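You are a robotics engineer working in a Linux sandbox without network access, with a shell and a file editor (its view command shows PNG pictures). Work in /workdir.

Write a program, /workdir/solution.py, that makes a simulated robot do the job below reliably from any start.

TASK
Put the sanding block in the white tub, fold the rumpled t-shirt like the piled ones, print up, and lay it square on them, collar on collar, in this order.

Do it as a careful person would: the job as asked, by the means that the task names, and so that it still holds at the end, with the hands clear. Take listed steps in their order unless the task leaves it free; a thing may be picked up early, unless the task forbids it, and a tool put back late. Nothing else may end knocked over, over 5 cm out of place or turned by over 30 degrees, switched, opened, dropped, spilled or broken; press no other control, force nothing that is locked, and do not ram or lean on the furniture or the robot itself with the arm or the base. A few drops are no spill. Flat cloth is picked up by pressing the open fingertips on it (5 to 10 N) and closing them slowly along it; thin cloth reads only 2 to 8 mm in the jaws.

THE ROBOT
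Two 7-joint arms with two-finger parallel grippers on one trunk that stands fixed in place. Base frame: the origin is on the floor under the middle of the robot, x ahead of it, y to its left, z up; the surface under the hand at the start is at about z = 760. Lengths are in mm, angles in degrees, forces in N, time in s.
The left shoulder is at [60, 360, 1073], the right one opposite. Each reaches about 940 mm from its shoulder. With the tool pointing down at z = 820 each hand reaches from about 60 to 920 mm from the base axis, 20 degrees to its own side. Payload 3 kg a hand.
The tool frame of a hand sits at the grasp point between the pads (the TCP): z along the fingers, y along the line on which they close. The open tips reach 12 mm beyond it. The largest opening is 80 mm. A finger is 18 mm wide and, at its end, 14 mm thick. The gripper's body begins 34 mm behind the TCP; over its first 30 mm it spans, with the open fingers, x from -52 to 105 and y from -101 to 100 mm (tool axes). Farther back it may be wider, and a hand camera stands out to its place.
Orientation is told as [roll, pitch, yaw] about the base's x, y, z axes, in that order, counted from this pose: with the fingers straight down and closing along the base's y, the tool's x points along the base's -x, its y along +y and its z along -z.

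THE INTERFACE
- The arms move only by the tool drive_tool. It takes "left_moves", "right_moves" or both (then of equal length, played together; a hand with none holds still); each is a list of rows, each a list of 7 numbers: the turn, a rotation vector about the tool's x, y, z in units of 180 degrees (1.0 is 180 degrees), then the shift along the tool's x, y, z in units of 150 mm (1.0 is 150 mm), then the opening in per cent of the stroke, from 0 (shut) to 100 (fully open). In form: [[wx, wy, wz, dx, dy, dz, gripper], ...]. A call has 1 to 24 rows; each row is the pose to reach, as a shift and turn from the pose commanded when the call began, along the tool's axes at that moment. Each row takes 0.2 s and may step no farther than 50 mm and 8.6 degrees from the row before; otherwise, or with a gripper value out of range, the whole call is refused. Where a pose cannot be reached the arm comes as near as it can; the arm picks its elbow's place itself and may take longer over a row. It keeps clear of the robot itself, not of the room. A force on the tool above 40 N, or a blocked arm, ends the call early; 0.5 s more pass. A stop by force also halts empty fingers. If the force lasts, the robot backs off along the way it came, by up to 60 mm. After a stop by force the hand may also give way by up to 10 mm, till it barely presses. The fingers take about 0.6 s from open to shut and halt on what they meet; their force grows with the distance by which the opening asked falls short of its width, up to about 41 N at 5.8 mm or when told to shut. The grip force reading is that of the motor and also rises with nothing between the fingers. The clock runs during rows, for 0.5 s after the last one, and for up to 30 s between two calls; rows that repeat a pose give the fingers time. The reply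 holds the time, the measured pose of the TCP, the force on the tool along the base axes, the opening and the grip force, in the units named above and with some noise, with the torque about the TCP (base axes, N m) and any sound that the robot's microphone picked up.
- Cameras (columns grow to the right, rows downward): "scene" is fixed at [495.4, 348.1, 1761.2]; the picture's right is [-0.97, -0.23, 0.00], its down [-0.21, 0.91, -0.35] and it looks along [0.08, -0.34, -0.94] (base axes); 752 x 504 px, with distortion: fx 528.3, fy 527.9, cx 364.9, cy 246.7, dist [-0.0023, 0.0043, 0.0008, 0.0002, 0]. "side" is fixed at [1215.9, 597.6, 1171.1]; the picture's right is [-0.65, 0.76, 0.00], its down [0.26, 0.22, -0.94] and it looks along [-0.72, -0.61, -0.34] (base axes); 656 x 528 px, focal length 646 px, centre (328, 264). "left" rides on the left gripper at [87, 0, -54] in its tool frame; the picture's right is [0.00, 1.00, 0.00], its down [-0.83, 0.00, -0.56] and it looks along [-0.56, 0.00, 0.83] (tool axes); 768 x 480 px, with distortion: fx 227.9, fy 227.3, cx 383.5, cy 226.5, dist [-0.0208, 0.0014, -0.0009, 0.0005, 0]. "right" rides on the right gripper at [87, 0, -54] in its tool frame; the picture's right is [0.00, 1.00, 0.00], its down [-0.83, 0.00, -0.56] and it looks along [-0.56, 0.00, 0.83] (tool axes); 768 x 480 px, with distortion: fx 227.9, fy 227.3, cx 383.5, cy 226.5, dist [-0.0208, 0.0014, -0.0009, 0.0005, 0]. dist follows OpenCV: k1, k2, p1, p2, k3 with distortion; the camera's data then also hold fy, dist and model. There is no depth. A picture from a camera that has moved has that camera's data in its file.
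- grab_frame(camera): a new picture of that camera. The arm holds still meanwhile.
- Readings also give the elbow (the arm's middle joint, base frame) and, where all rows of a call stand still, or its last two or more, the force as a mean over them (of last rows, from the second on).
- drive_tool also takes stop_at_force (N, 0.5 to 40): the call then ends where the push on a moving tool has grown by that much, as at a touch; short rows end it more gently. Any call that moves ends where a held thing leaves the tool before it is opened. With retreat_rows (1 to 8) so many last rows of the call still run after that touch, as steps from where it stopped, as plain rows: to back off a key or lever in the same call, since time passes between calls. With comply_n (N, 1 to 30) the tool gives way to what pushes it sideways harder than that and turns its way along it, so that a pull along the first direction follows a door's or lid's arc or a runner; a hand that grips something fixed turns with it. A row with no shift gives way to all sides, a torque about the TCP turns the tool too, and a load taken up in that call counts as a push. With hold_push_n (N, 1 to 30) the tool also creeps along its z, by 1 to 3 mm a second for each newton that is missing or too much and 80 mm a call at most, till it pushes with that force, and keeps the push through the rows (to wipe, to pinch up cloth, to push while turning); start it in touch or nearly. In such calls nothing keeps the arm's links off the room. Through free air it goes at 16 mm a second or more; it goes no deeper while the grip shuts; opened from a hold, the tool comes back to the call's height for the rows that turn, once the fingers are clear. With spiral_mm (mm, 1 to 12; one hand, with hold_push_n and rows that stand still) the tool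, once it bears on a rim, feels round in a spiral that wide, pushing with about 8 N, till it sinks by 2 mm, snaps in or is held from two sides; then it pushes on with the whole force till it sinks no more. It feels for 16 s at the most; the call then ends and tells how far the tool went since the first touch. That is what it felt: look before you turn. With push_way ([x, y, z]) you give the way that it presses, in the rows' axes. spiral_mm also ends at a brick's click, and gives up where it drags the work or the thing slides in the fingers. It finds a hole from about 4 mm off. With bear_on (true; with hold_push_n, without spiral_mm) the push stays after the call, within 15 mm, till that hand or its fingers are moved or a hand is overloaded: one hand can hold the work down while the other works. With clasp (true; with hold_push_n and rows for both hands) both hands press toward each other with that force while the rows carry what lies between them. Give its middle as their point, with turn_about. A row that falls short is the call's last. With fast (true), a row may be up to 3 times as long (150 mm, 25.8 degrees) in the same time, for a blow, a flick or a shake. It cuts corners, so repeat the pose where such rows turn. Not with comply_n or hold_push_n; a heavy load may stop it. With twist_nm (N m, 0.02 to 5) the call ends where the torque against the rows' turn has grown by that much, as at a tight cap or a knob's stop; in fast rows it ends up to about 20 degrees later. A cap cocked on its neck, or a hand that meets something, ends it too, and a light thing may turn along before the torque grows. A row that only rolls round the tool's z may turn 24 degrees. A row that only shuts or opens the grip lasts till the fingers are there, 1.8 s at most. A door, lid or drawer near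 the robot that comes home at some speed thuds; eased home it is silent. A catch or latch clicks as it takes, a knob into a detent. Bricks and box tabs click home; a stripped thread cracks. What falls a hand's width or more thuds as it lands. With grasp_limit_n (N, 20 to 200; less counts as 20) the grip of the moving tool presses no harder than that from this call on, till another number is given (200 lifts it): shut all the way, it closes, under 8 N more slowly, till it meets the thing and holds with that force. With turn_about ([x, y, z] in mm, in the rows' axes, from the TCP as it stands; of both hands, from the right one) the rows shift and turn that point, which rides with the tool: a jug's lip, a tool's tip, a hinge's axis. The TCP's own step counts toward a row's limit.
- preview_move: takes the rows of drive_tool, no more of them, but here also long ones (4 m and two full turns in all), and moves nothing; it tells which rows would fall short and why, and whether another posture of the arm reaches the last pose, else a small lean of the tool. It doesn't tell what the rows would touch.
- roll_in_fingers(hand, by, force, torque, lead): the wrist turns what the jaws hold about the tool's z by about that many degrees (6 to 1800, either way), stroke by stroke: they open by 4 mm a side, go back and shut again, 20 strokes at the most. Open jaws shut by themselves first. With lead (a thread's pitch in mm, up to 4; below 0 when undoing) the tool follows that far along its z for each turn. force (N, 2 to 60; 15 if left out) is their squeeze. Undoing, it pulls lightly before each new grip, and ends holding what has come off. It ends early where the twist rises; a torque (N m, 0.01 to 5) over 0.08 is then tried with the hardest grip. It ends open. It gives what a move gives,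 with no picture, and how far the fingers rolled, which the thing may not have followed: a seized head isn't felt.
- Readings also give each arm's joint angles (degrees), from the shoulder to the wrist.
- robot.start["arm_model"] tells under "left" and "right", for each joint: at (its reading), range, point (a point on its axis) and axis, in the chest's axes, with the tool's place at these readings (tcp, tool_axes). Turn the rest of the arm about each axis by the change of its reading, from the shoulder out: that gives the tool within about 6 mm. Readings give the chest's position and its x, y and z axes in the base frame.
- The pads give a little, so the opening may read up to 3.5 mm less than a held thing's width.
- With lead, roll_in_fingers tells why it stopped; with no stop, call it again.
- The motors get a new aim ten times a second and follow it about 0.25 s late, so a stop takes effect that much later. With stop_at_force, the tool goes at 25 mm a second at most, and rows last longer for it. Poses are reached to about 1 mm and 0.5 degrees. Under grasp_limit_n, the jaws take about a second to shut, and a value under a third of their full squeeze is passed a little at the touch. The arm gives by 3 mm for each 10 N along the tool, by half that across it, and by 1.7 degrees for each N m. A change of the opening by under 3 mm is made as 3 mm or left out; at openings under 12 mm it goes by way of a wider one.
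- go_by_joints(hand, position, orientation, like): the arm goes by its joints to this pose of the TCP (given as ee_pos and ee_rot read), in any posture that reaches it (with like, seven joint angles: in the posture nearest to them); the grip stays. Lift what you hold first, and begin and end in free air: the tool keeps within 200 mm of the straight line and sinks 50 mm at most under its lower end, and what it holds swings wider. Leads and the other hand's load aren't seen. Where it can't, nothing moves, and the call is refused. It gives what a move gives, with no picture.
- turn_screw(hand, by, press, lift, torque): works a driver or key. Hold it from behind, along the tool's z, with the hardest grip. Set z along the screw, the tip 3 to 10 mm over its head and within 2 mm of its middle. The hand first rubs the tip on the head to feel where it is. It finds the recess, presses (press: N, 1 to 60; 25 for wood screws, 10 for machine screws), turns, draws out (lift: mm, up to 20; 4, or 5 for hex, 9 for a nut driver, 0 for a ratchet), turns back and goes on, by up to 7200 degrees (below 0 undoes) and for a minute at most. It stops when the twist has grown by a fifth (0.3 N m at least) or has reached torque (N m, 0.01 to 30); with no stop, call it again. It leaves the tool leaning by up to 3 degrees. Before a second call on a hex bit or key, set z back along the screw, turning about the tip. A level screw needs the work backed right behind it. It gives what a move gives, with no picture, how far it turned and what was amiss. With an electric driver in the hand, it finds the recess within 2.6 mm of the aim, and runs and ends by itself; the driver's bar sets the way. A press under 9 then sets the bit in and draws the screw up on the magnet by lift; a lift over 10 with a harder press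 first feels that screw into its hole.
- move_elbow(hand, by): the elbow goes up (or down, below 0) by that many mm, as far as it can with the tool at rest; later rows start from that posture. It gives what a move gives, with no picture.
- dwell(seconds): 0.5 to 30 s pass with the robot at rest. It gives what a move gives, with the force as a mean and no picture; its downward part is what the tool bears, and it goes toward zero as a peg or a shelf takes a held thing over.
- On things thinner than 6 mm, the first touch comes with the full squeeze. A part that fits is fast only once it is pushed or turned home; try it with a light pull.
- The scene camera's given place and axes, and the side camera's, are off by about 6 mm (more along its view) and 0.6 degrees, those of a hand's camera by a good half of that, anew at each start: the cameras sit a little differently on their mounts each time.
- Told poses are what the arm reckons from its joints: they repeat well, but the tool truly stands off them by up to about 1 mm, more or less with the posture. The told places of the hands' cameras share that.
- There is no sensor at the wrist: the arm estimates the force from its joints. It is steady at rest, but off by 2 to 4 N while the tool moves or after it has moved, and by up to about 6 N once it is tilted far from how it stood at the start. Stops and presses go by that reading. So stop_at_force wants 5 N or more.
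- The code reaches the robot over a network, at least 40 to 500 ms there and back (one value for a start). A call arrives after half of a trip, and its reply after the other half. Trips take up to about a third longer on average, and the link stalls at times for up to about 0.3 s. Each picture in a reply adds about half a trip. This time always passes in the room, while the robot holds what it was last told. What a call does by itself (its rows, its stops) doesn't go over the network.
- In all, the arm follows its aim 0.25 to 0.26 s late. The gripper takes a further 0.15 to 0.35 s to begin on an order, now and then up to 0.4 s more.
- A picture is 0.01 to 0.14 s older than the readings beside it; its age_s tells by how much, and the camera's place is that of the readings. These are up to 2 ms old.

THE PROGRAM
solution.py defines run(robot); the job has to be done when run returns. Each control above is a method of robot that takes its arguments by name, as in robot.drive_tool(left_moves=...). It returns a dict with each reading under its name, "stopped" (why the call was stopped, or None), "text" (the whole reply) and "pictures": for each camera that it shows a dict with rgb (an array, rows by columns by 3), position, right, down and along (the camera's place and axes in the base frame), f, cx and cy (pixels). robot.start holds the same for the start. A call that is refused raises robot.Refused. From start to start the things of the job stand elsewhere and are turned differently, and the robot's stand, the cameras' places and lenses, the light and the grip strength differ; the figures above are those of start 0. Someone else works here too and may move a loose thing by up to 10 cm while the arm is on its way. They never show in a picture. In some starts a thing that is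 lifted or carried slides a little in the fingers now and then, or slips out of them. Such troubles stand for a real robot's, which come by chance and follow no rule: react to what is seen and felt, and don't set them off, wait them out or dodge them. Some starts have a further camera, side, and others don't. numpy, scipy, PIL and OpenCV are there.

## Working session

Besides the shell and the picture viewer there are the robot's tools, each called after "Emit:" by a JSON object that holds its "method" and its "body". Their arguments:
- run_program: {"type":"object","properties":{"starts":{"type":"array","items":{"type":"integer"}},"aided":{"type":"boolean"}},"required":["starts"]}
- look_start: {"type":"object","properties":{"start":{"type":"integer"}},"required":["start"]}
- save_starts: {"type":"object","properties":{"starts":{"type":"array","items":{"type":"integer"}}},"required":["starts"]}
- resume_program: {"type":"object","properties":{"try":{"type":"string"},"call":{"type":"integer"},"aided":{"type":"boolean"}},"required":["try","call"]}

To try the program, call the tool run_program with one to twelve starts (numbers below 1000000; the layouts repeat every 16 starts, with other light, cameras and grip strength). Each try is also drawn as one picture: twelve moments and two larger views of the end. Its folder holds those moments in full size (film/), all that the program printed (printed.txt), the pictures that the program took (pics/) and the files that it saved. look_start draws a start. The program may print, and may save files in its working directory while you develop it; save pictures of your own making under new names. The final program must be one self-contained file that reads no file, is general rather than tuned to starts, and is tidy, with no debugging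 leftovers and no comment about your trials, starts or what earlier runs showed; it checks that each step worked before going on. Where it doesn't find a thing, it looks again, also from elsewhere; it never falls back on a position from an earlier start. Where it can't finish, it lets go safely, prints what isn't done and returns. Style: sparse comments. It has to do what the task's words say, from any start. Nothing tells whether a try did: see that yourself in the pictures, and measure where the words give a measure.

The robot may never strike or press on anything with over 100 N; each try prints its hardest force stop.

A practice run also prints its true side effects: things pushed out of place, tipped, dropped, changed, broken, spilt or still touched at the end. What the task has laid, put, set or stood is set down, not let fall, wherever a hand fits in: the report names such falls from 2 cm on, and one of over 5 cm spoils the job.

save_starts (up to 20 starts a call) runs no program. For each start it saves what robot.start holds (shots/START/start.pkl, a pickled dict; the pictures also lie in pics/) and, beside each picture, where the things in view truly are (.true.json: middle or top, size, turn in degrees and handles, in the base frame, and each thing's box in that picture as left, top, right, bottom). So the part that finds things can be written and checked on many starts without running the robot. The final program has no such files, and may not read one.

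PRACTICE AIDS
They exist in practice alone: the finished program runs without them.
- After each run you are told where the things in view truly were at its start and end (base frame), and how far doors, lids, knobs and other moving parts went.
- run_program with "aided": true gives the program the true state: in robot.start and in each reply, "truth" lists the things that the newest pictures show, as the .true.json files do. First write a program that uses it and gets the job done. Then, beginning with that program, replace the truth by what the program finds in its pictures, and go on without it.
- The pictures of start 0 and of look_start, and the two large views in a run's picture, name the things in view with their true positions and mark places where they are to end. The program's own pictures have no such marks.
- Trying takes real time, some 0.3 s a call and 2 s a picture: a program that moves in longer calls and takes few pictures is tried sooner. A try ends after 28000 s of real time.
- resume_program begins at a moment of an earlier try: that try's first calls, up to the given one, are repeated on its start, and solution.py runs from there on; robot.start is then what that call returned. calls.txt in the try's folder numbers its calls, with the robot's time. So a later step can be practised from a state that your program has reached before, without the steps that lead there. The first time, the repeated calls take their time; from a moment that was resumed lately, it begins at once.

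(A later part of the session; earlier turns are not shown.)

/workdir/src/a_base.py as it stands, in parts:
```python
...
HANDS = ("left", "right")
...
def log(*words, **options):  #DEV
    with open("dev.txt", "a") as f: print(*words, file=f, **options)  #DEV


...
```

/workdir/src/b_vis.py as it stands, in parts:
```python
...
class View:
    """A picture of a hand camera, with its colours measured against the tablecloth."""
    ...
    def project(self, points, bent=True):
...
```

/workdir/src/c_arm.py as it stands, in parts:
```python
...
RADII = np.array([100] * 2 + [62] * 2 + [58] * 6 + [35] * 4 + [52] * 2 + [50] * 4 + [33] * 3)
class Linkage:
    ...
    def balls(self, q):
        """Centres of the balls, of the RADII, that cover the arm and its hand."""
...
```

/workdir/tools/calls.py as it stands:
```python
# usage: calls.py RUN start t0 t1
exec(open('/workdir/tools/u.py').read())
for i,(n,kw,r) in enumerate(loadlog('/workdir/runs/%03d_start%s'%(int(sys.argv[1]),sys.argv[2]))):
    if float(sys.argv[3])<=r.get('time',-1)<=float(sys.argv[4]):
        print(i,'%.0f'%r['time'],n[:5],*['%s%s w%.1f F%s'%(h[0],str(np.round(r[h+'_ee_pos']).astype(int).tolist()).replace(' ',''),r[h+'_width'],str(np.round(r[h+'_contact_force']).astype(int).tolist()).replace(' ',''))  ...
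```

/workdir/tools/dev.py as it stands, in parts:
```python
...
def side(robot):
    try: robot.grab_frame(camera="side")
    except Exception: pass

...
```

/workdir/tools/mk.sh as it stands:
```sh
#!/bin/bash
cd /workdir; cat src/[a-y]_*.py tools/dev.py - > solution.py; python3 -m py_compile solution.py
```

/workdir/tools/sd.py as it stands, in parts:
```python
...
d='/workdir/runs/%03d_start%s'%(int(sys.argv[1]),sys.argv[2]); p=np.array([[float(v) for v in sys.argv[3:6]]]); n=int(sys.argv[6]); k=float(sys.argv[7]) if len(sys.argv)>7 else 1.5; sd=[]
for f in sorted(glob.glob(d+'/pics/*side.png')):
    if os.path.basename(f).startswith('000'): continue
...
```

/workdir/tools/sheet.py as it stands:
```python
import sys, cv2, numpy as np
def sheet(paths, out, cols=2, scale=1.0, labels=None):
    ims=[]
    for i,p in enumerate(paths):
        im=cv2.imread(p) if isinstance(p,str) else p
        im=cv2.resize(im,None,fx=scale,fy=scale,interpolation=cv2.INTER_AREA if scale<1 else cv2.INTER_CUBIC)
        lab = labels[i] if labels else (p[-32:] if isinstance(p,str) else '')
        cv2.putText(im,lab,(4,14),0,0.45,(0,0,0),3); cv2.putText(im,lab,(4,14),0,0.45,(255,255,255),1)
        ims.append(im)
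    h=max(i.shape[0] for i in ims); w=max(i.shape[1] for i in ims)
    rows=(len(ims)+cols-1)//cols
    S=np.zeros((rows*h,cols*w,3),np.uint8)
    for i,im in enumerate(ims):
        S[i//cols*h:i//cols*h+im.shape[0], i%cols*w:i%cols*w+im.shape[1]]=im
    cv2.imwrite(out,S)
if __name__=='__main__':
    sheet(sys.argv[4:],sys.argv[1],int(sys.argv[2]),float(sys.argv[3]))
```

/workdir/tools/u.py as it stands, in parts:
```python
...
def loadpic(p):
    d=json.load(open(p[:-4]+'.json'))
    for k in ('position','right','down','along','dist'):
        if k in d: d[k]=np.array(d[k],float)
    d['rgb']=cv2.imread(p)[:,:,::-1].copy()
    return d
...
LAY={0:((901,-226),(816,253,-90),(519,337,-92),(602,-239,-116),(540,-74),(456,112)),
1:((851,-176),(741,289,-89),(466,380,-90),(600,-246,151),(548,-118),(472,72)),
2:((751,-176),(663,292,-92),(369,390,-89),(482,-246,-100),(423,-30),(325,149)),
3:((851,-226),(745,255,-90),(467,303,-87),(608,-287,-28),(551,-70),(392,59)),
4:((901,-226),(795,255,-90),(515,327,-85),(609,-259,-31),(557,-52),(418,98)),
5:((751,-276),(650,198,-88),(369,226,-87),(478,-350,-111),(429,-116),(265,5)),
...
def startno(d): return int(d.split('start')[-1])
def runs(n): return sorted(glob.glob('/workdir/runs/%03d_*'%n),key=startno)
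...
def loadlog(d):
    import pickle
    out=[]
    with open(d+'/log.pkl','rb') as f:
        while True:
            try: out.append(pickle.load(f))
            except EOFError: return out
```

```bash
cd /workdir; sed -n '/FLAT/,$p' runs/043_start40/dev.txt | grep -v "^  " | cut -c1-160 | head -12; echo; sed -n '/packet/,$p' runs/043_start35/dev.txt | grep -v "^  " | cut -c1-140 | head -7;  echo; sed -n '/FLAT/,$p' runs/043_start37/dev.txt | grep -v "^  \|SHORT\|BLOCKED" | cut -c1-140 | head -14; python3 tools/flat.py 43 39,40 1,2,3 -25 0.8
```

```text
hemcost -0.7 flat? len 418 skew -1 body 150..160 sh 182 [134] lay_out [[629, -267], [622, 38]] 1  FLAT
[134] edge [151, 153, 153, 154, 155, 156, 158, 157, 158, 160, 159, 162, 177, 180, 189, 193, 192, 186, 161, 106] [418, 0]
w0.04 w0.11 [143] shift [2, 4] [14, 14]
[150] pinched l[297,-288,775,2,0,-1] w4.6 r[609,-252,775,2,0,0] w3.0
[153] folded l[292,-160,791,2,0,0] w4.6 r[604,-157,779,2,0,0] w3.0
[167] edge [93, 94, 95, 94, 94, 94, 94, 93, 94, 92, 91, 90, 87, 87, 86, 87, 88, 87, 87, 86] [417, -2]
[167] edge [146, 147, 148, 149, 149, 150, 150, 150, 150, 149, 149, 159, 174, 188, 201, 204, 198, 143, 105, 66] [417, -2]
{r 19>0} {l -102>0} {r 36>-22} w0.04 w0.05 [186] shift [6, 10] [2, 4]
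[195] pinched l[601,31,775,2,0,0] w0.0 r[298,67,776,2,0,0] w3.8
[200] pinched l[602,30,778,3,0,0] w0.0 r[298,67,776,2,0,0] w3.8
[206] pinched l[602,30,777,2,0,0] w0.0 r[298,67,776,2,0,0] w3.8
TROUBLE a pinch took no cloth

{l 66>0} [247] packet 189 227 [[87, 85, 84, 83, 83, 82, 84, 84, 81], [90, 89, 89, 88, 86, 85, 84, 86, 85]]
TRUE {'corners':[[532,-246,781],[524,-65,777],[327,-73,770],[320,-243,766]],'top_z':811,'own_corners':[[342,-137,770],[342,-206,779],[384,-2
[250] pile [[464, 302], 2]
w0.03 w0.04 [256] shift [0, -6] [-2, -6]
[261] pinched l[516,-91,780,-88,0,5] w7.8 r[518,-222,780,92,0,5] w7.4
[274] laid l[395,366,844,-90,0,0] w7.4 r[397,233,844,91,0,0] w6.6
SHORT [[368.0, 366.0, 894.0, -90.0, 0.0, 2.0, 32.0], [370.0, 232.0, 894.0, 91.0, -0.0, 0.0, 32.0]] ["left hand out of reach, approached as f

hemcost -0.7 flat? len 425 skew -2 body 152..160 sh 181 [169] lay_out [[616, -356], [601, -49]] 3  FLAT
[169] edge [155, 156, 158, 157, 157, 158, 160, 160, 160, 160, 160, 162, 184, 192, 190, 187, 181, 176, 160, 104] [425, 0]
{l 82>0} {l 84>0} w0.02 w0.03 [196] shift [2, 0] [2, 6]
[206] pinched l[267,-388,776,5,0,0] w3.8 r[598,-348,775,-10,0,0] w4.6
[209] folded l[260,-285,790,4,0,0] w3.5 r[588,-250,778,-11,0,0] w3.2
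{l 77>10} [222] edge [88, 88, 91, 93, 95, 95, 96, 96, 97, 97, 96, 95, 94, 94, 93, 94, 95, 96, 96, 86] [423, -4]
[222] edge [145, 145, 147, 149, 150, 150, 151, 153, 155, 156, 188, 191, 199, 217, 217, 206, 192, 172, 133, 84] [423, -4]
{r 34>-22} w0.01 w0.07 [231] shift [2, 0] [6, 0]
[238] pinched l[575,-70,776,4,0,0] w2.9 r[294,-33,776,5,0,0] w3.5
[243] folded l[582,-165,780,5,0,0] w2.9 r[308,-214,790,4,0,4] w3.2
[253] edge [84, 84, 82, 81, 82, 83, 85, 85, 86, 86, 88, 88, 87, 88, 89, 90, 91, 91, 92, 82] [421, -2]
[266] patted None l[354,-223,815,5,0,0] w71.9
TROUBLE the hands cannot get there
Traceback (most recent call last):
```

View /workdir/view/a.png

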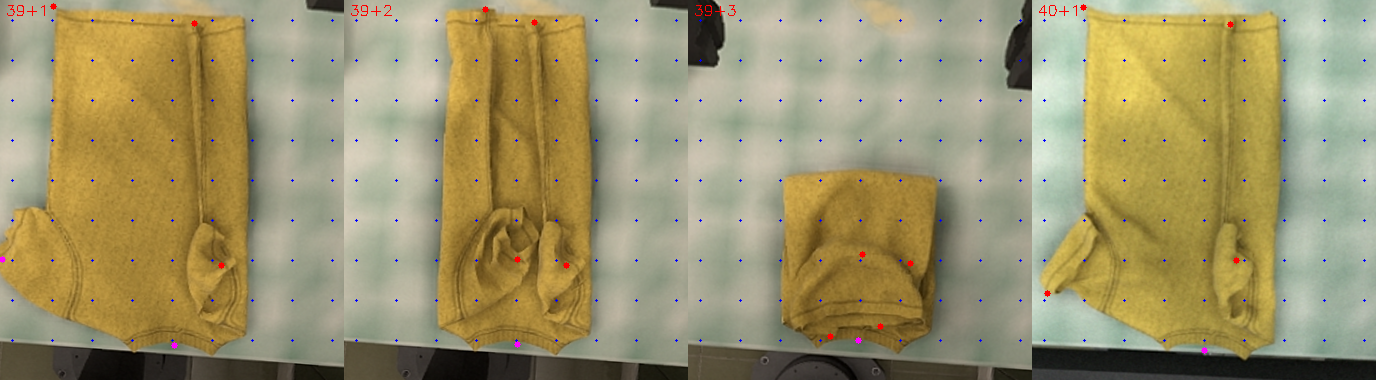

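```bash
cd /workdir; cat > /tmp/m.py <<'EOF'
exec(open('/workdir/tools/u.py').read())
names=['sh']*2+['up']*2+['elb']*3+['fore']*3+['thin']*4+['wr']*2+['hand']*4+['grip']*3
rows=[]
for n in (33,35,37,38,39,40,41,42,43):
  for d in runs(n):
    if not os.path.exists(d+'/log.pkl'): continue
    L=loadlog(d); K={h:Linkage(L[0][2],h) for h in HANDS}; last=None
    for i,(nm,kw,r) in enumerate(L):
        if 'left_joint angles' not in r: continue
        b=[K[h].balls(np.radians(r[h+'_joint angles'])) for h in HANDS]
        A=np.linalg.norm(b[0][:,None]-b[1],axis=2)-RADII-RADII[:,None]; a,c=np.unravel_index(A.argmin(),A.shape)
        stop='other arm' in r.get('text','')
        key=(round(A.min()/3),a,c,stop)
        if (stop or A.min()<-8) and key!=last: print(d[-12:],i,'STOP' if stop else 'ok  ',round(A.min()),names[a],a,names[c],c, np.round(r['left_joint angles'][:4]).tolist(),np.round(r['right_joint angles'][:4]).tolist())
        last=key
EOF
python3 /tmp/m.py; python3 tools/calls.py 43 37 169 180 | cut -c1-100;  python3 tools/calls.py 43 37 253 270 | cut -c1-100
```

```text
s/033_start2 100 STOP -22 sh 0 wr 15 [-149.0, 86.0, 125.0, 138.0] [58.0, 60.0, 33.0, 62.0]
/033_start13 70 STOP 65 grip 21 wr 15 [-146.0, -64.0, 164.0, 53.0] [3.0, 59.0, 18.0, 62.0]
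/033_start15 90 STOP -31 sh 0 hand 19 [-149.0, 86.0, 125.0, 139.0] [58.0, 53.0, 28.0, 74.0]
/035_start13 59 ok   -9 hand 19 fore 9 [47.0, 56.0, 15.0, 68.0] [7.0, 48.0, 4.0, 81.0]
/035_start13 66 ok   -14 hand 19 thin 10 [34.0, 33.0, 16.0, 110.0] [16.0, 55.0, 4.0, 70.0]
s/037_start6 98 STOP 2 hand 19 grip 20 [44.0, 33.0, 20.0, 101.0] [2.0, -44.0, -2.0, 149.0]
/037_start13 60 ok   -8 hand 19 fore 9 [47.0, 55.0, 15.0, 69.0] [6.0, 48.0, 4.0, 82.0]
/037_start13 67 ok   -12 hand 19 thin 10 [35.0, 33.0, 16.0, 109.0] [16.0, 54.0, 4.0, 71.0]
/040_start37 73 STOP 31 grip 22 sh 1 [39.0, 48.0, 46.0, 82.0] [-4.0, 2.0, 6.0, 127.0]
/043_start37 74 STOP 24 grip 22 sh 1 [38.0, 48.0, 48.0, 83.0] [-23.0, 2.0, 25.0, 127.0]
/043_start37 75 STOP 15 grip 22 sh 1 [30.0, 80.0, 86.0, 72.0] [-23.0, 3.0, 25.0, 127.0]
/043_start37 79 STOP 9 grip 22 sh 1 [44.0, 82.0, 82.0, 52.0] [-9.0, 4.0, 11.0, 127.0]
/043_start37 82 STOP 6 grip 22 sh 1 [44.0, 81.0, 82.0, 53.0] [-9.0, 7.0, 10.0, 129.0]
/043_start37 116 STOP 4 hand 19 grip 20 [55.0, 29.0, 9.0, 103.0] [8.0, -44.0, -7.0, 149.0]
72 169 drive l[380,361,1130] w80.0 F[1,-1,1] r[452,-198,1121] w80.0 F[-1,2,0] 
74 176 drive l[276,-320,932] w28.4 F[0,-1,0] r[587,-342,998] w26.4 F[0,1,1] 
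75 178 drive l[272,-348,924] w28.4 F[0,-1,-1] r[591,-345,993] w26.4 F[-1,0,-1] 
110 253 drive l[381,361,1131] w80.0 F[-1,-1,2] r[451,-198,1120] w79.8 F[0,1,0] 
112 258 drive l[237,-217,906] w71.9 F[0,0,0] r[394,-372,1129] w79.8 F[-1,0,0] 
113 261 drive l[250,-231,851] w71.9 F[0,-1,1] r[379,-360,1130] w79.8 F[1,1,-1] 
114 266 drive l[354,-223,815] w71.9 F[-1,-1,0] r[380,-361,1129] w79.8 F[0,1,-1] 
115 267 drive l[354,-222,856] w71.9 F[0,0,1] r[380,-361,1130] w79.8 F[0,1,-1] 
116 269 drive l[354,-222,904] w71.9 F[-1,0,0] r[380,-361,1129] w79.8 F[0,0,0] 
```

```bash
cd /workdir; cat > /tmp/m2.py <<'EOF'
exec(open('/workdir/tools/u.py').read())
names=['sh']*2+['up']*2+['elb']*3+['fore']*3+['thin']*4+['wr']*2+['hand']*4+['grip']*3
L=loadlog('/workdir/runs/043_start37'); K={h:Linkage(L[0][2],h) for h in HANDS}
for i in (74,75,76,79,80,81,82,83,84,85,86,87,88,89):
    nm,kw,r=L[i]
    if 'left_joint angles' not in r: continue
    b=[K[h].balls(np.radians(r[h+'_joint angles'])) for h in HANDS]
    A=np.linalg.norm(b[0][:,None]-b[1],axis=2)-RADII-RADII[:,None]
    top=[np.unravel_index(k,A.shape) for k in np.argsort(A,axis=None)[:5]]
    print(i,nm[:5],'STOP' if 'other arm' in r['text'] else 'ok',np.round(r['left_ee_pos']).tolist(),round(r['left_ee_rot'][2]),np.round(r['left_joint angles']).astype(int).tolist(),['%s%d-%s%d %.0f'%(names[a],a,names[c],c,A[a,c]) for a,c in top])
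print([l for l in L[74][2]['text'].split('\n') if 'other arm' in l])
EOF
python3 /tmp/m2.py; ls runs/043_start37/film
```

```text
74 drive STOP [276.0, -320.0, 932.0] 4 [38, 48, 48, 83, -37, 65, 96] ['grip22-sh1 24', 'grip22-sh0 27', 'hand19-fore9 57', 'wr15-wr15 61', 'wr15-thin13 63']
75 drive STOP [272.0, -348.0, 924.0] -1 [30, 80, 86, 72, -79, 89, 100] ['grip22-sh1 15', 'grip22-sh0 25', 'wr15-wr15 51', 'wr15-thin13 56', 'hand19-fore9 60']
76 drive STOP [272.0, -348.0, 924.0] -1 [30, 80, 86, 72, -79, 89, 100] ['grip22-sh1 15', 'grip22-sh0 26', 'wr15-wr15 53', 'wr15-thin13 57', 'hand19-fore9 61']
79 drive STOP [265.0, -394.0, 910.0] 4 [44, 82, 82, 52, -78, 89, 100] ['grip22-sh1 9', 'grip22-sh0 31', 'hand17-sh0 59', 'hand16-sh0 61', 'hand18-sh0 69']
80 drive ok [265.0, -394.0, 910.0] 4 [44, 82, 82, 52, -78, 89, 100] ['grip22-sh1 9', 'grip22-sh0 31', 'hand17-sh0 59', 'hand16-sh0 61', 'hand18-sh0 69']
81 drive ok [265.0, -394.0, 910.0] -10 [44, 81, 82, 53, -78, 89, 85] ['grip22-sh1 5', 'grip22-sh0 28', 'hand17-sh0 58', 'hand16-sh0 60', 'hand18-sh0 68']
82 drive STOP [266.0, -393.0, 911.0] -10 [44, 81, 82, 53, -78, 89, 85] ['grip22-sh1 6', 'grip22-sh0 28', 'wr15-thin12 59', 'hand17-sh0 59', 'wr15-wr15 60']
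83 drive ok [266.0, -393.0, 911.0] -10 [44, 81, 82, 53, -78, 89, 85] ['grip22-sh1 6', 'grip22-sh0 29', 'hand17-sh0 60', 'hand16-sh0 61', 'hand18-sh0 69']
84 drive ok [263.0, -393.0, 910.0] 5 [43, 82, 84, 54, -81, 89, 101] ['grip22-sh1 7', 'grip22-sh0 30', 'hand17-sh0 56', 'hand16-sh0 59', 'hand18-sh0 66']
85 drive ok [266.0, -393.0, 842.0] 5 [44, 85, 76, 53, -78, 82, 100] ['grip22-sh1 7', 'wr15-thin12 54', 'wr15-wr15 55', 'thin13-thin12 55', 'wr15-thin13 55']
88 drive ok [267.0, -387.0, 782.0] 5 [44, 85, 67, 54, -72, 74, 100] ['grip22-sh1 29', 'wr15-wr15 50', 'wr15-thin13 56', 'thin13-wr15 58', 'thin13-thin13 58']
89 drive ok [267.0, -388.0, 776.0] 5 [45, 86, 66, 54, -72, 73, 100] ['grip22-sh1 34', 'wr15-wr15 51', 'wr15-thin13 57', 'thin13-wr15 59', 'hand17-sh1 59']
['left hand out of reach, approached as far as the arm can: row 17 (row 17: the arm would meet the other arm; short by 33.0 mm and 0.0 degrees)']
00_0s.png
01_21s.png
02_41s.png
03_62s.png
04_82s.png
05_108s.png
06_122s.png
07_148s.png
08_178s.png
09_210s.png
10_248s.png
11_284s.png
```

```bash
cd /workdir; python3 - <<'EOF'
exec(open('tools/u.py').read())
L=loadlog('runs/043_start35')
for i,(n,kw,r) in enumerate(L):
    if i>=128 and 'left_joint angles' in r: print(i,n[:5],round(r['time']),np.round(r['left_ee_pos']).astype(int).tolist(),np.round(r['left_joint angles']).astype(int).tolist(),np.round(r['right_joint angles']).astype(int).tolist())
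EOF
cat > /tmp/r.py <<'EOF'

@guarded
def run(robot):
    show = lambda r: log(round(r["time"], 1), r["stopped"], *[np.round(r[h + k]).astype(int).tolist() for h in HANDS for k in ("_ee_pos", "_joint angles", "_elbow")])
    show(robot.start)
    for h in HANDS:
        r = robot.move_elbow(hand=h, by=300)
        show(r); log(r["text"][:300].split("\n")[0])
    show(robot.move_elbow(hand="left", by=300))
EOF
tools/mk.sh < /tmp/r.py
```

```text
129 drive 254 [517, -56, 911] [35, 25, 7, 109, 1, 50, -47] [8, 5, 6, 138, 0, 42, -78]
130 drive 256 [516, -84, 842] [16, 39, 30, 104, -20, 47, -33] [10, 15, 7, 138, -1, 32, -74]
133 drive 258 [517, -90, 782] [19, 46, 27, 101, -23, 43, -31] [10, 24, 6, 137, -2, 25, -74]
134 drive 261 [516, -91, 780] [20, 46, 26, 101, -24, 42, -31] [10, 24, 6, 137, -2, 24, -74]
135 drive 262 [506, -83, 836] [19, 36, 27, 109, -24, 41, -28] [11, 13, 6, 143, -4, 25, -71]
136 drive 267 [527, 196, 1086] [-80, 35, 110, 125, -34, 72, -44] [23, 15, 21, 98, -6, 68, -45]
137 drive 270 [582, 366, 1086] [-90, 41, 104, 119, -42, 76, -59] [39, 48, 20, 48, -15, 78, -37]
138 drive 274 [395, 366, 844] [-106, 41, 88, 161, -71, 43, -43] [43, 42, 20, 95, -18, 47, -20]
139 drive 280 [395, 366, 843] [-106, 41, 88, 161, -71, 43, -43] [43, 42, 20, 95, -18, 47, -20]
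140 drive 280 [395, 366, 843] [-106, 41, 88, 161, -71, 43, -43] [43, 41, 20, 97, -18, 46, -19]
```

Emit:
{"method": "resume_program", "body": {"try": "043_start35", "call": 137, "aided": true}}

```text
start 35: the program ran to its end; ended at 273 s after 3 calls; force stops 0; side effects: shirt is still touched; picture: runs/044_start35/film.png
truly, at the start (base frame, mm): sanding block middle [608.0, -287.0, 774.0], turned -28.0 degrees; shirt tub top [745.0, 255.0, 764.0], turned -90.0 degrees; yellow t-shirt middle [471.0, 6.0, 792.0], its own corners (two of the hem, then the upper outer ends) [[398.0, -26.0, 761.0], [463.0, 7.0, 761.0], [551.0, -70.0, 761.0], [392.0, 59.0, 761.0]], the middle of its top edge [557.0, 14.0, 765.0], 20% lying open; folded yellow t-shirt middle [467.0, 304.0, 800.0], turned -87.0 degrees; folded yellow t-shirt middle [467.0, 296.0, 779.0], turned -90.0 degrees; drying box door middle [851.0, -226.0, 887.0], turned to 0.0 degrees (shut 0.0, open 110.0); shirt pile board middle [466.0, 298.0, 764.0], turned -88.0 degrees; white tub middle [745.0, 255.0, 800.0], turned -90.0 degrees; drying box knob middle [844.0, -404.0, 840.0], turned to -35.0 degrees (shut -35.0, open 35.0); drying box plug middle [770.0, -598.0, 920.0], turned -180.0 degrees
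truly, at the end (base frame, mm): sanding block middle [772.0, 255.0, 778.0], turned 1.0 degrees; shirt tub top [745.0, 255.0, 764.0], turned -90.0 degrees; yellow t-shirt middle [579.0, 301.0, 993.0], its own corners (two of the hem, then the upper outer ends) [[567.0, 340.0, 906.0], [563.0, 246.0, 908.0], [584.0, 249.0, 932.0], [576.0, 321.0, 970.0]], the middle of its top edge [599.0, 305.0, 868.0], 9% lying open; folded yellow t-shirt middle [467.0, 304.0, 800.0], turned -87.0 degrees; folded yellow t-shirt middle [467.0, 296.0, 779.0], turned -90.0 degrees; white tub middle [745.0, 255.0, 800.0], turned -90.0 degrees; shirt pile board middle [466.0, 298.0, 764.0], turned -88.0 degrees; paint cup middle [770.0, 450.0, 790.0], turned -90.0 degrees; glue bowl middle [770.0, 565.0, 780.0], turned -90.0 degrees; bead jar lid middle [920.0, 460.0, 847.0], turned -90.0 degrees
truly, parts that move: drying box door turns from 0 (shut) to 110 (open) degrees: 0 at the start, 0 to 0 on the way, 0 at the end; drying box knob turns from -35 (shut) to 35 (open) degrees: -35 at the start, -35 to -35 on the way, -35 at the end; press screw turns from 0 (shut) to 1620 (open) degrees: 0 at the start, 0 to 0 on the way, 0 at the end; kitchen scale tare button slides from 0 (shut) to 2 (open) mm: -0 at the start, -0 to -0 on the way, -0 at the end; press ram slides from 0 (shut) to 36 (open) mm: 0 at the start, 0 to 0 on the way, 0 at the end; press plate slides from 0 (shut) to 14 (open) mm: -0 at the start, -0 to -0 on the way, -0 at the end; drying box fan turns from 0 (shut) to 360 (open) degrees: 0 at the start, 0 to 0 on the way, 0 at the end
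```

```bash
cd /workdir; cat runs/044_start35/dev.txt | sed 's/, /,/g' | cut -c1-260
```

```text
269.7 None [581,367,1086] [-90,41,104,119,-42,76,-59] [141,554,1323] [583,234,1085] [39,48,20,48,-15,78,-37] [265,-158,1228]
271.3 None [581,366,1086] [-116,11,118,122,-11,64,-81] [116,413,1390] [583,234,1085] [39,48,20,48,-15,78,-37] [265,-158,1228]
time: 271.3
272.3 None [581,366,1086] [-116,11,118,122,-11,64,-81] [115,413,1390] [583,234,1085] [39,48,20,48,-15,78,-37] [265,-159,1228]
time: 272.3
273.2 None [581,366,1086] [-116,11,118,122,-11,64,-81] [115,413,1390] [583,234,1085] [39,48,20,48,-15,78,-37] [265,-159,1228]
```

```bash
cd /workdir; cat > tools/pside.py <<'EOF'
# usage: pside.py RUN[,RUN] : the last side picture of each try, cropped round the pile
exec(open('/workdir/tools/u.py').read()); sd=[]
for run in sys.argv[1].split(','):
  for d in runs(int(run)):
    fs=[f for f in sorted(glob.glob(d+'/pics/*side.png')) if not os.path.basename(f).startswith('000')]
    if not fs or (len(sys.argv)>2 and str(startno(d)) not in sys.argv[2].split(',')): continue
    f=fs[-1]; pic=loadpic(f); v=View.__new__(View); v.picture=pic; v.eye=pic['position']; uv=v.project(np.array([[*LAY[startno(d)%16][2][:2],810.]]))[0].astype(int)+300
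    im=cv2.resize(cv2.copyMakeBorder(cv2.imread(f),300,300,300,300,0)[uv[1]-75:uv[1]+75,uv[0]-125:uv[0]+125],None,fx=2,fy=2,interpolation=cv2.INTER_CUBIC)
    cv2.putText(im,d[-11:],(5,15),0,.5,(0,0,255),1); sd.append(im)
per=min(len(sd),3)
while len(sd)%per: sd.append(sd[0]*0)
cv2.imwrite('/workdir/view/a.png',np.vstack([np.hstack(sd[i:i+per]) for i in range(0,len(sd),per)]))
EOF
python3 tools/pside.py 37,43
```

```text
(no output)
```

View /workdir/view/a.png

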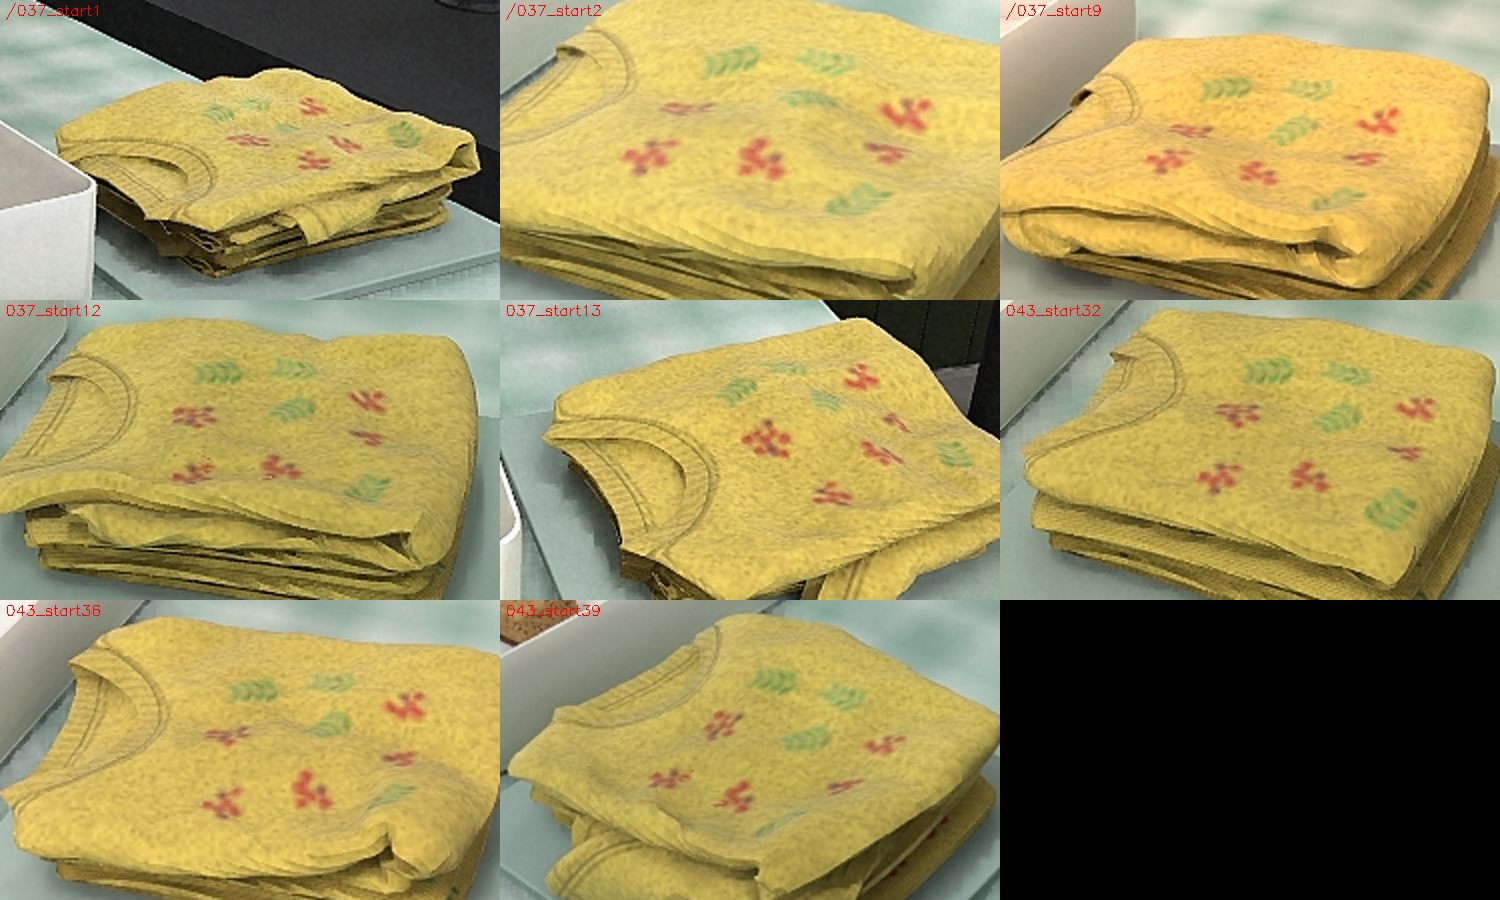

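```bash
cd /workdir; wc -l src/*.py tools/*.py; cat src/a_base.py
```

```text
  195 src/a_base.py
  369 src/b_vis.py
   78 src/c_arm.py
  164 src/c_plan.py
  525 src/d_job.py
    5 tools/calls.py
   56 tools/dev.py
    5 tools/ed.py
   43 tools/fake.py
   19 tools/fin.py
   34 tools/flat.py
   38 tools/kin.py
   24 tools/lay.py
   27 tools/ov.py
   12 tools/pside.py
   10 tools/run_full.py
    7 tools/run_stack.py
   11 tools/score.py
   11 tools/sd.py
   17 tools/sheet.py
   24 tools/show.py
   12 tools/show2.py
   10 tools/sides.py
   27 tools/t.py
    9 tools/tr.py
   69 tools/u.py
 1801 total
"""Put the sanding block in the tub, then fold the t-shirt and lay it on the pile.

Lengths are in mm and angles in degrees, in the base frame. The state of a hand is
[x, y, z, yaw, lean about x, lean about y, opening].
"""
import heapq
import itertools
from collections import namedtuple
from contextlib import suppress

import cv2
import numpy as np
from scipy.spatial.transform import Rotation

HANDS = ("left", "right")
SIDE = {"left": 1, "right": -1}
SHOULDER = {h: np.array([60.0, 360.0 * SIDE[h], 1073.0]) for h in HANDS}
DOWN = np.diag([-1.0, 1.0, -1.0])

TABLE = 760.0
TIP = TABLE + 12  # height of the TCP when the fingertips touch the table
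CRUISE = TABLE + 150

BLOCK = (85.0, 55.0, 29.0)
TUB = (300.0, 230.0, 80.0)
PILE = (205.0, 178.0, 51.0)
LEVEL = np.zeros(2)


def log(*words, **options):  #DEV
    with open("dev.txt", "a") as f: print(*words, file=f, **options)  #DEV


class Trouble(Exception):
    """A step did not go as planned; it may be tried again."""


class Blocked(Trouble):
    """A move was not begun because there is no room for it."""


def unit(v):
    return np.asarray(v, float) / max(np.linalg.norm(v), 1e-9)


def way(angle):
    return np.array([np.cos(np.radians(angle)), np.sin(np.radians(angle))])


def angle_of(v):
    return float(np.degrees(np.arctan2(v[1], v[0])))


def across(v):
    return np.array([-v[1], v[0]])


def wrap(angle, period=360.0):
    return (angle + period / 2) % period - period / 2


def gap(a, b):
    return float(np.linalg.norm(np.subtract(a, b)))


def state(xy, z, yaw, opening, lean=(0.0, 0.0)):
    return np.array([xy[0], xy[1], z, yaw, lean[0], lean[1], opening], float)


def changed(s, xy=None, z=None, opening=None, up=0.0):
    s = s.copy()
    s[:2] = s[:2] if xy is None else xy
    s[2] = (s[2] if z is None else z) + up
    s[6] = s[6] if opening is None else opening
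    return s


def leaning(direction, degrees):
    """The lean that swings the fingertips toward a horizontal direction."""
    return -across(unit(direction[:2])) * degrees


def axes(s):
    lean, yaw = (cv2.Rodrigues(np.radians(turn))[0] for turn in ([s[4], s[5], 0.0], [0.0, 0.0, s[3]]))
    return lean @ yaw @ DOWN


def rectangle(centre, yaw, length, width):
    u = way(yaw)
    signs = ((1, 1), (-1, 1), (-1, -1), (1, -1))
    return np.array([centre + a * length / 2 * u + b * width / 2 * across(u) for a, b in signs])


class Frame:
    """Places on a shirt: u runs from the origin against the heading, v across it to the left."""

    def __init__(self, origin, heading):
        self.origin, self.heading = origin, heading
        self.u, self.v = -way(heading), across(way(heading))

    def at(self, u, v):
        return self.origin + u * self.u + v * self.v

    def of(self, points):
        return (points - self.origin) @ self.u, (points - self.origin) @ self.v


def arch(a, b, rise, sway=(0.0, 0.0)):
    """States that lead from a to b over an arch, with an extra lean at its top."""
    top = state((0, 0), rise, 0, 0, sway)
    return [changed(a + (b - a) * (1 - np.cos(t)) / 2 + top * np.sin(t), opening=0) for t in np.linspace(0, np.pi, 11)[1:]]


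def cut(start, legs, step, repeat=True):
    """Cuts legs, each {hand: state}, into rows that are short enough."""
    now = {h: start[h] for leg in legs for h in leg}
    rows = []
    for leg in legs:
        goal = {**now, **leg}
        n = int(repeat or any(gap(goal[h], now[h]) > 2 for h in now))
        for h in now:
            d = goal[h] - now[h]
            n = max(n, int(np.ceil(max(np.linalg.norm(d[:3]) / step, np.linalg.norm(d[3:6]) / 7.5))))
        for k in range(1, n + 1):
            rows.append({h: changed(now[h] + (goal[h] - now[h]) * k / n, opening=goal[h][6]) for h in now})
        now = goal
    return rows


class Arms:
    """Drives the hands through lists of states and keeps the latest readings."""

    def __init__(self, robot):
        self.robot = robot
        self.last = robot.start
        self.at = {h: state((0, 0), 0, 0, self.width(h)) for h in HANDS}
        self.tint = {}
        self.linkage = {h: Linkage(robot.start, h) for h in HANDS}
        self.take(robot.start)

    def take(self, reply):
        self.last = reply
        for h in HANDS:
            turn = Rotation.from_euler("xyz", reply[h + "_ee_rot"], degrees=True)
            up = turn.apply([0.0, 0.0, 1.0])
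            lean = across(unit(up[:2])) * np.degrees(np.arccos(np.clip(up[2], -1, 1)))
            rest = Rotation.from_rotvec([*lean, 0.0], degrees=True).inv() * turn
            old = self.at[h]
            yaw = old[3] + wrap(angle_of(rest.apply([1.0, 0.0, 0.0])) - old[3])
            self.at[h] = np.array([*reply[h + "_ee_pos"], yaw, *lean, old[6]])

    def width(self, h):
        return self.last[h + "_width"]

    def joints(self, h):
        return np.radians(self.last[h + "_joint angles"])

    def swivel(self, h, joints):
        """Swings an elbow toward the posture given, with the hand in place, if the robot finds a way."""
        with suppress(self.robot.Refused):
            self.take(self.robot.go_by_joints(hand=h, position=self.last[h + "_ee_pos"], orientation=self.last[h + "_ee_rot"],
                                              like=np.degrees(joints).tolist()))

    def go(self, *legs, step=45.0, **options):
        """Returns why the robot stopped early, or None."""
        rows = cut(self.at, legs, step)
        for first in range(0, len(rows), 20):
            part = rows[first:first + 20]
            moves = {}
            for h in part[0]:
                p, frame = self.at[h][:3], axes(self.at[h])
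                moves[h + "_moves"] = [
                    [*(Rotation.from_matrix(frame.T @ axes(r[h])).as_rotvec() / np.pi).tolist(),
                     *(frame.T @ (r[h][:3] - p) / 150).tolist(), float(np.clip(r[h][6] / 0.8, 0, 100))]
                    for r in part]
            reply = self.robot.drive_tool(**moves, **options)
            self.at.update(part[-1])
            self.take(reply)
            if reply["stopped"]:
                return reply["stopped"]
            if "hold_push_n" not in options and any(gap(self.at[h][:3], s[:3]) > 20 for h, s in part[-1].items()):
                log("SHORT", [s.round().tolist() for s in part[-1].values()], [l for l in reply["text"].split("\n") if "reach" in l])  #DEV
                return "a hand fell short of its goal"
        return None

    def move(self, *legs, **options):
        stopped = self.go(*legs, **options)
        if stopped:
            raise Trouble(f"a move was stopped: {stopped}")

    def look(self, h):
        picture = self.robot.grab_frame(camera=h)["pictures"][h]
        view = View(picture, self.at[h], self.width(h), self.tint.get(h))
        self.tint[h] = view.tint
        return view
```

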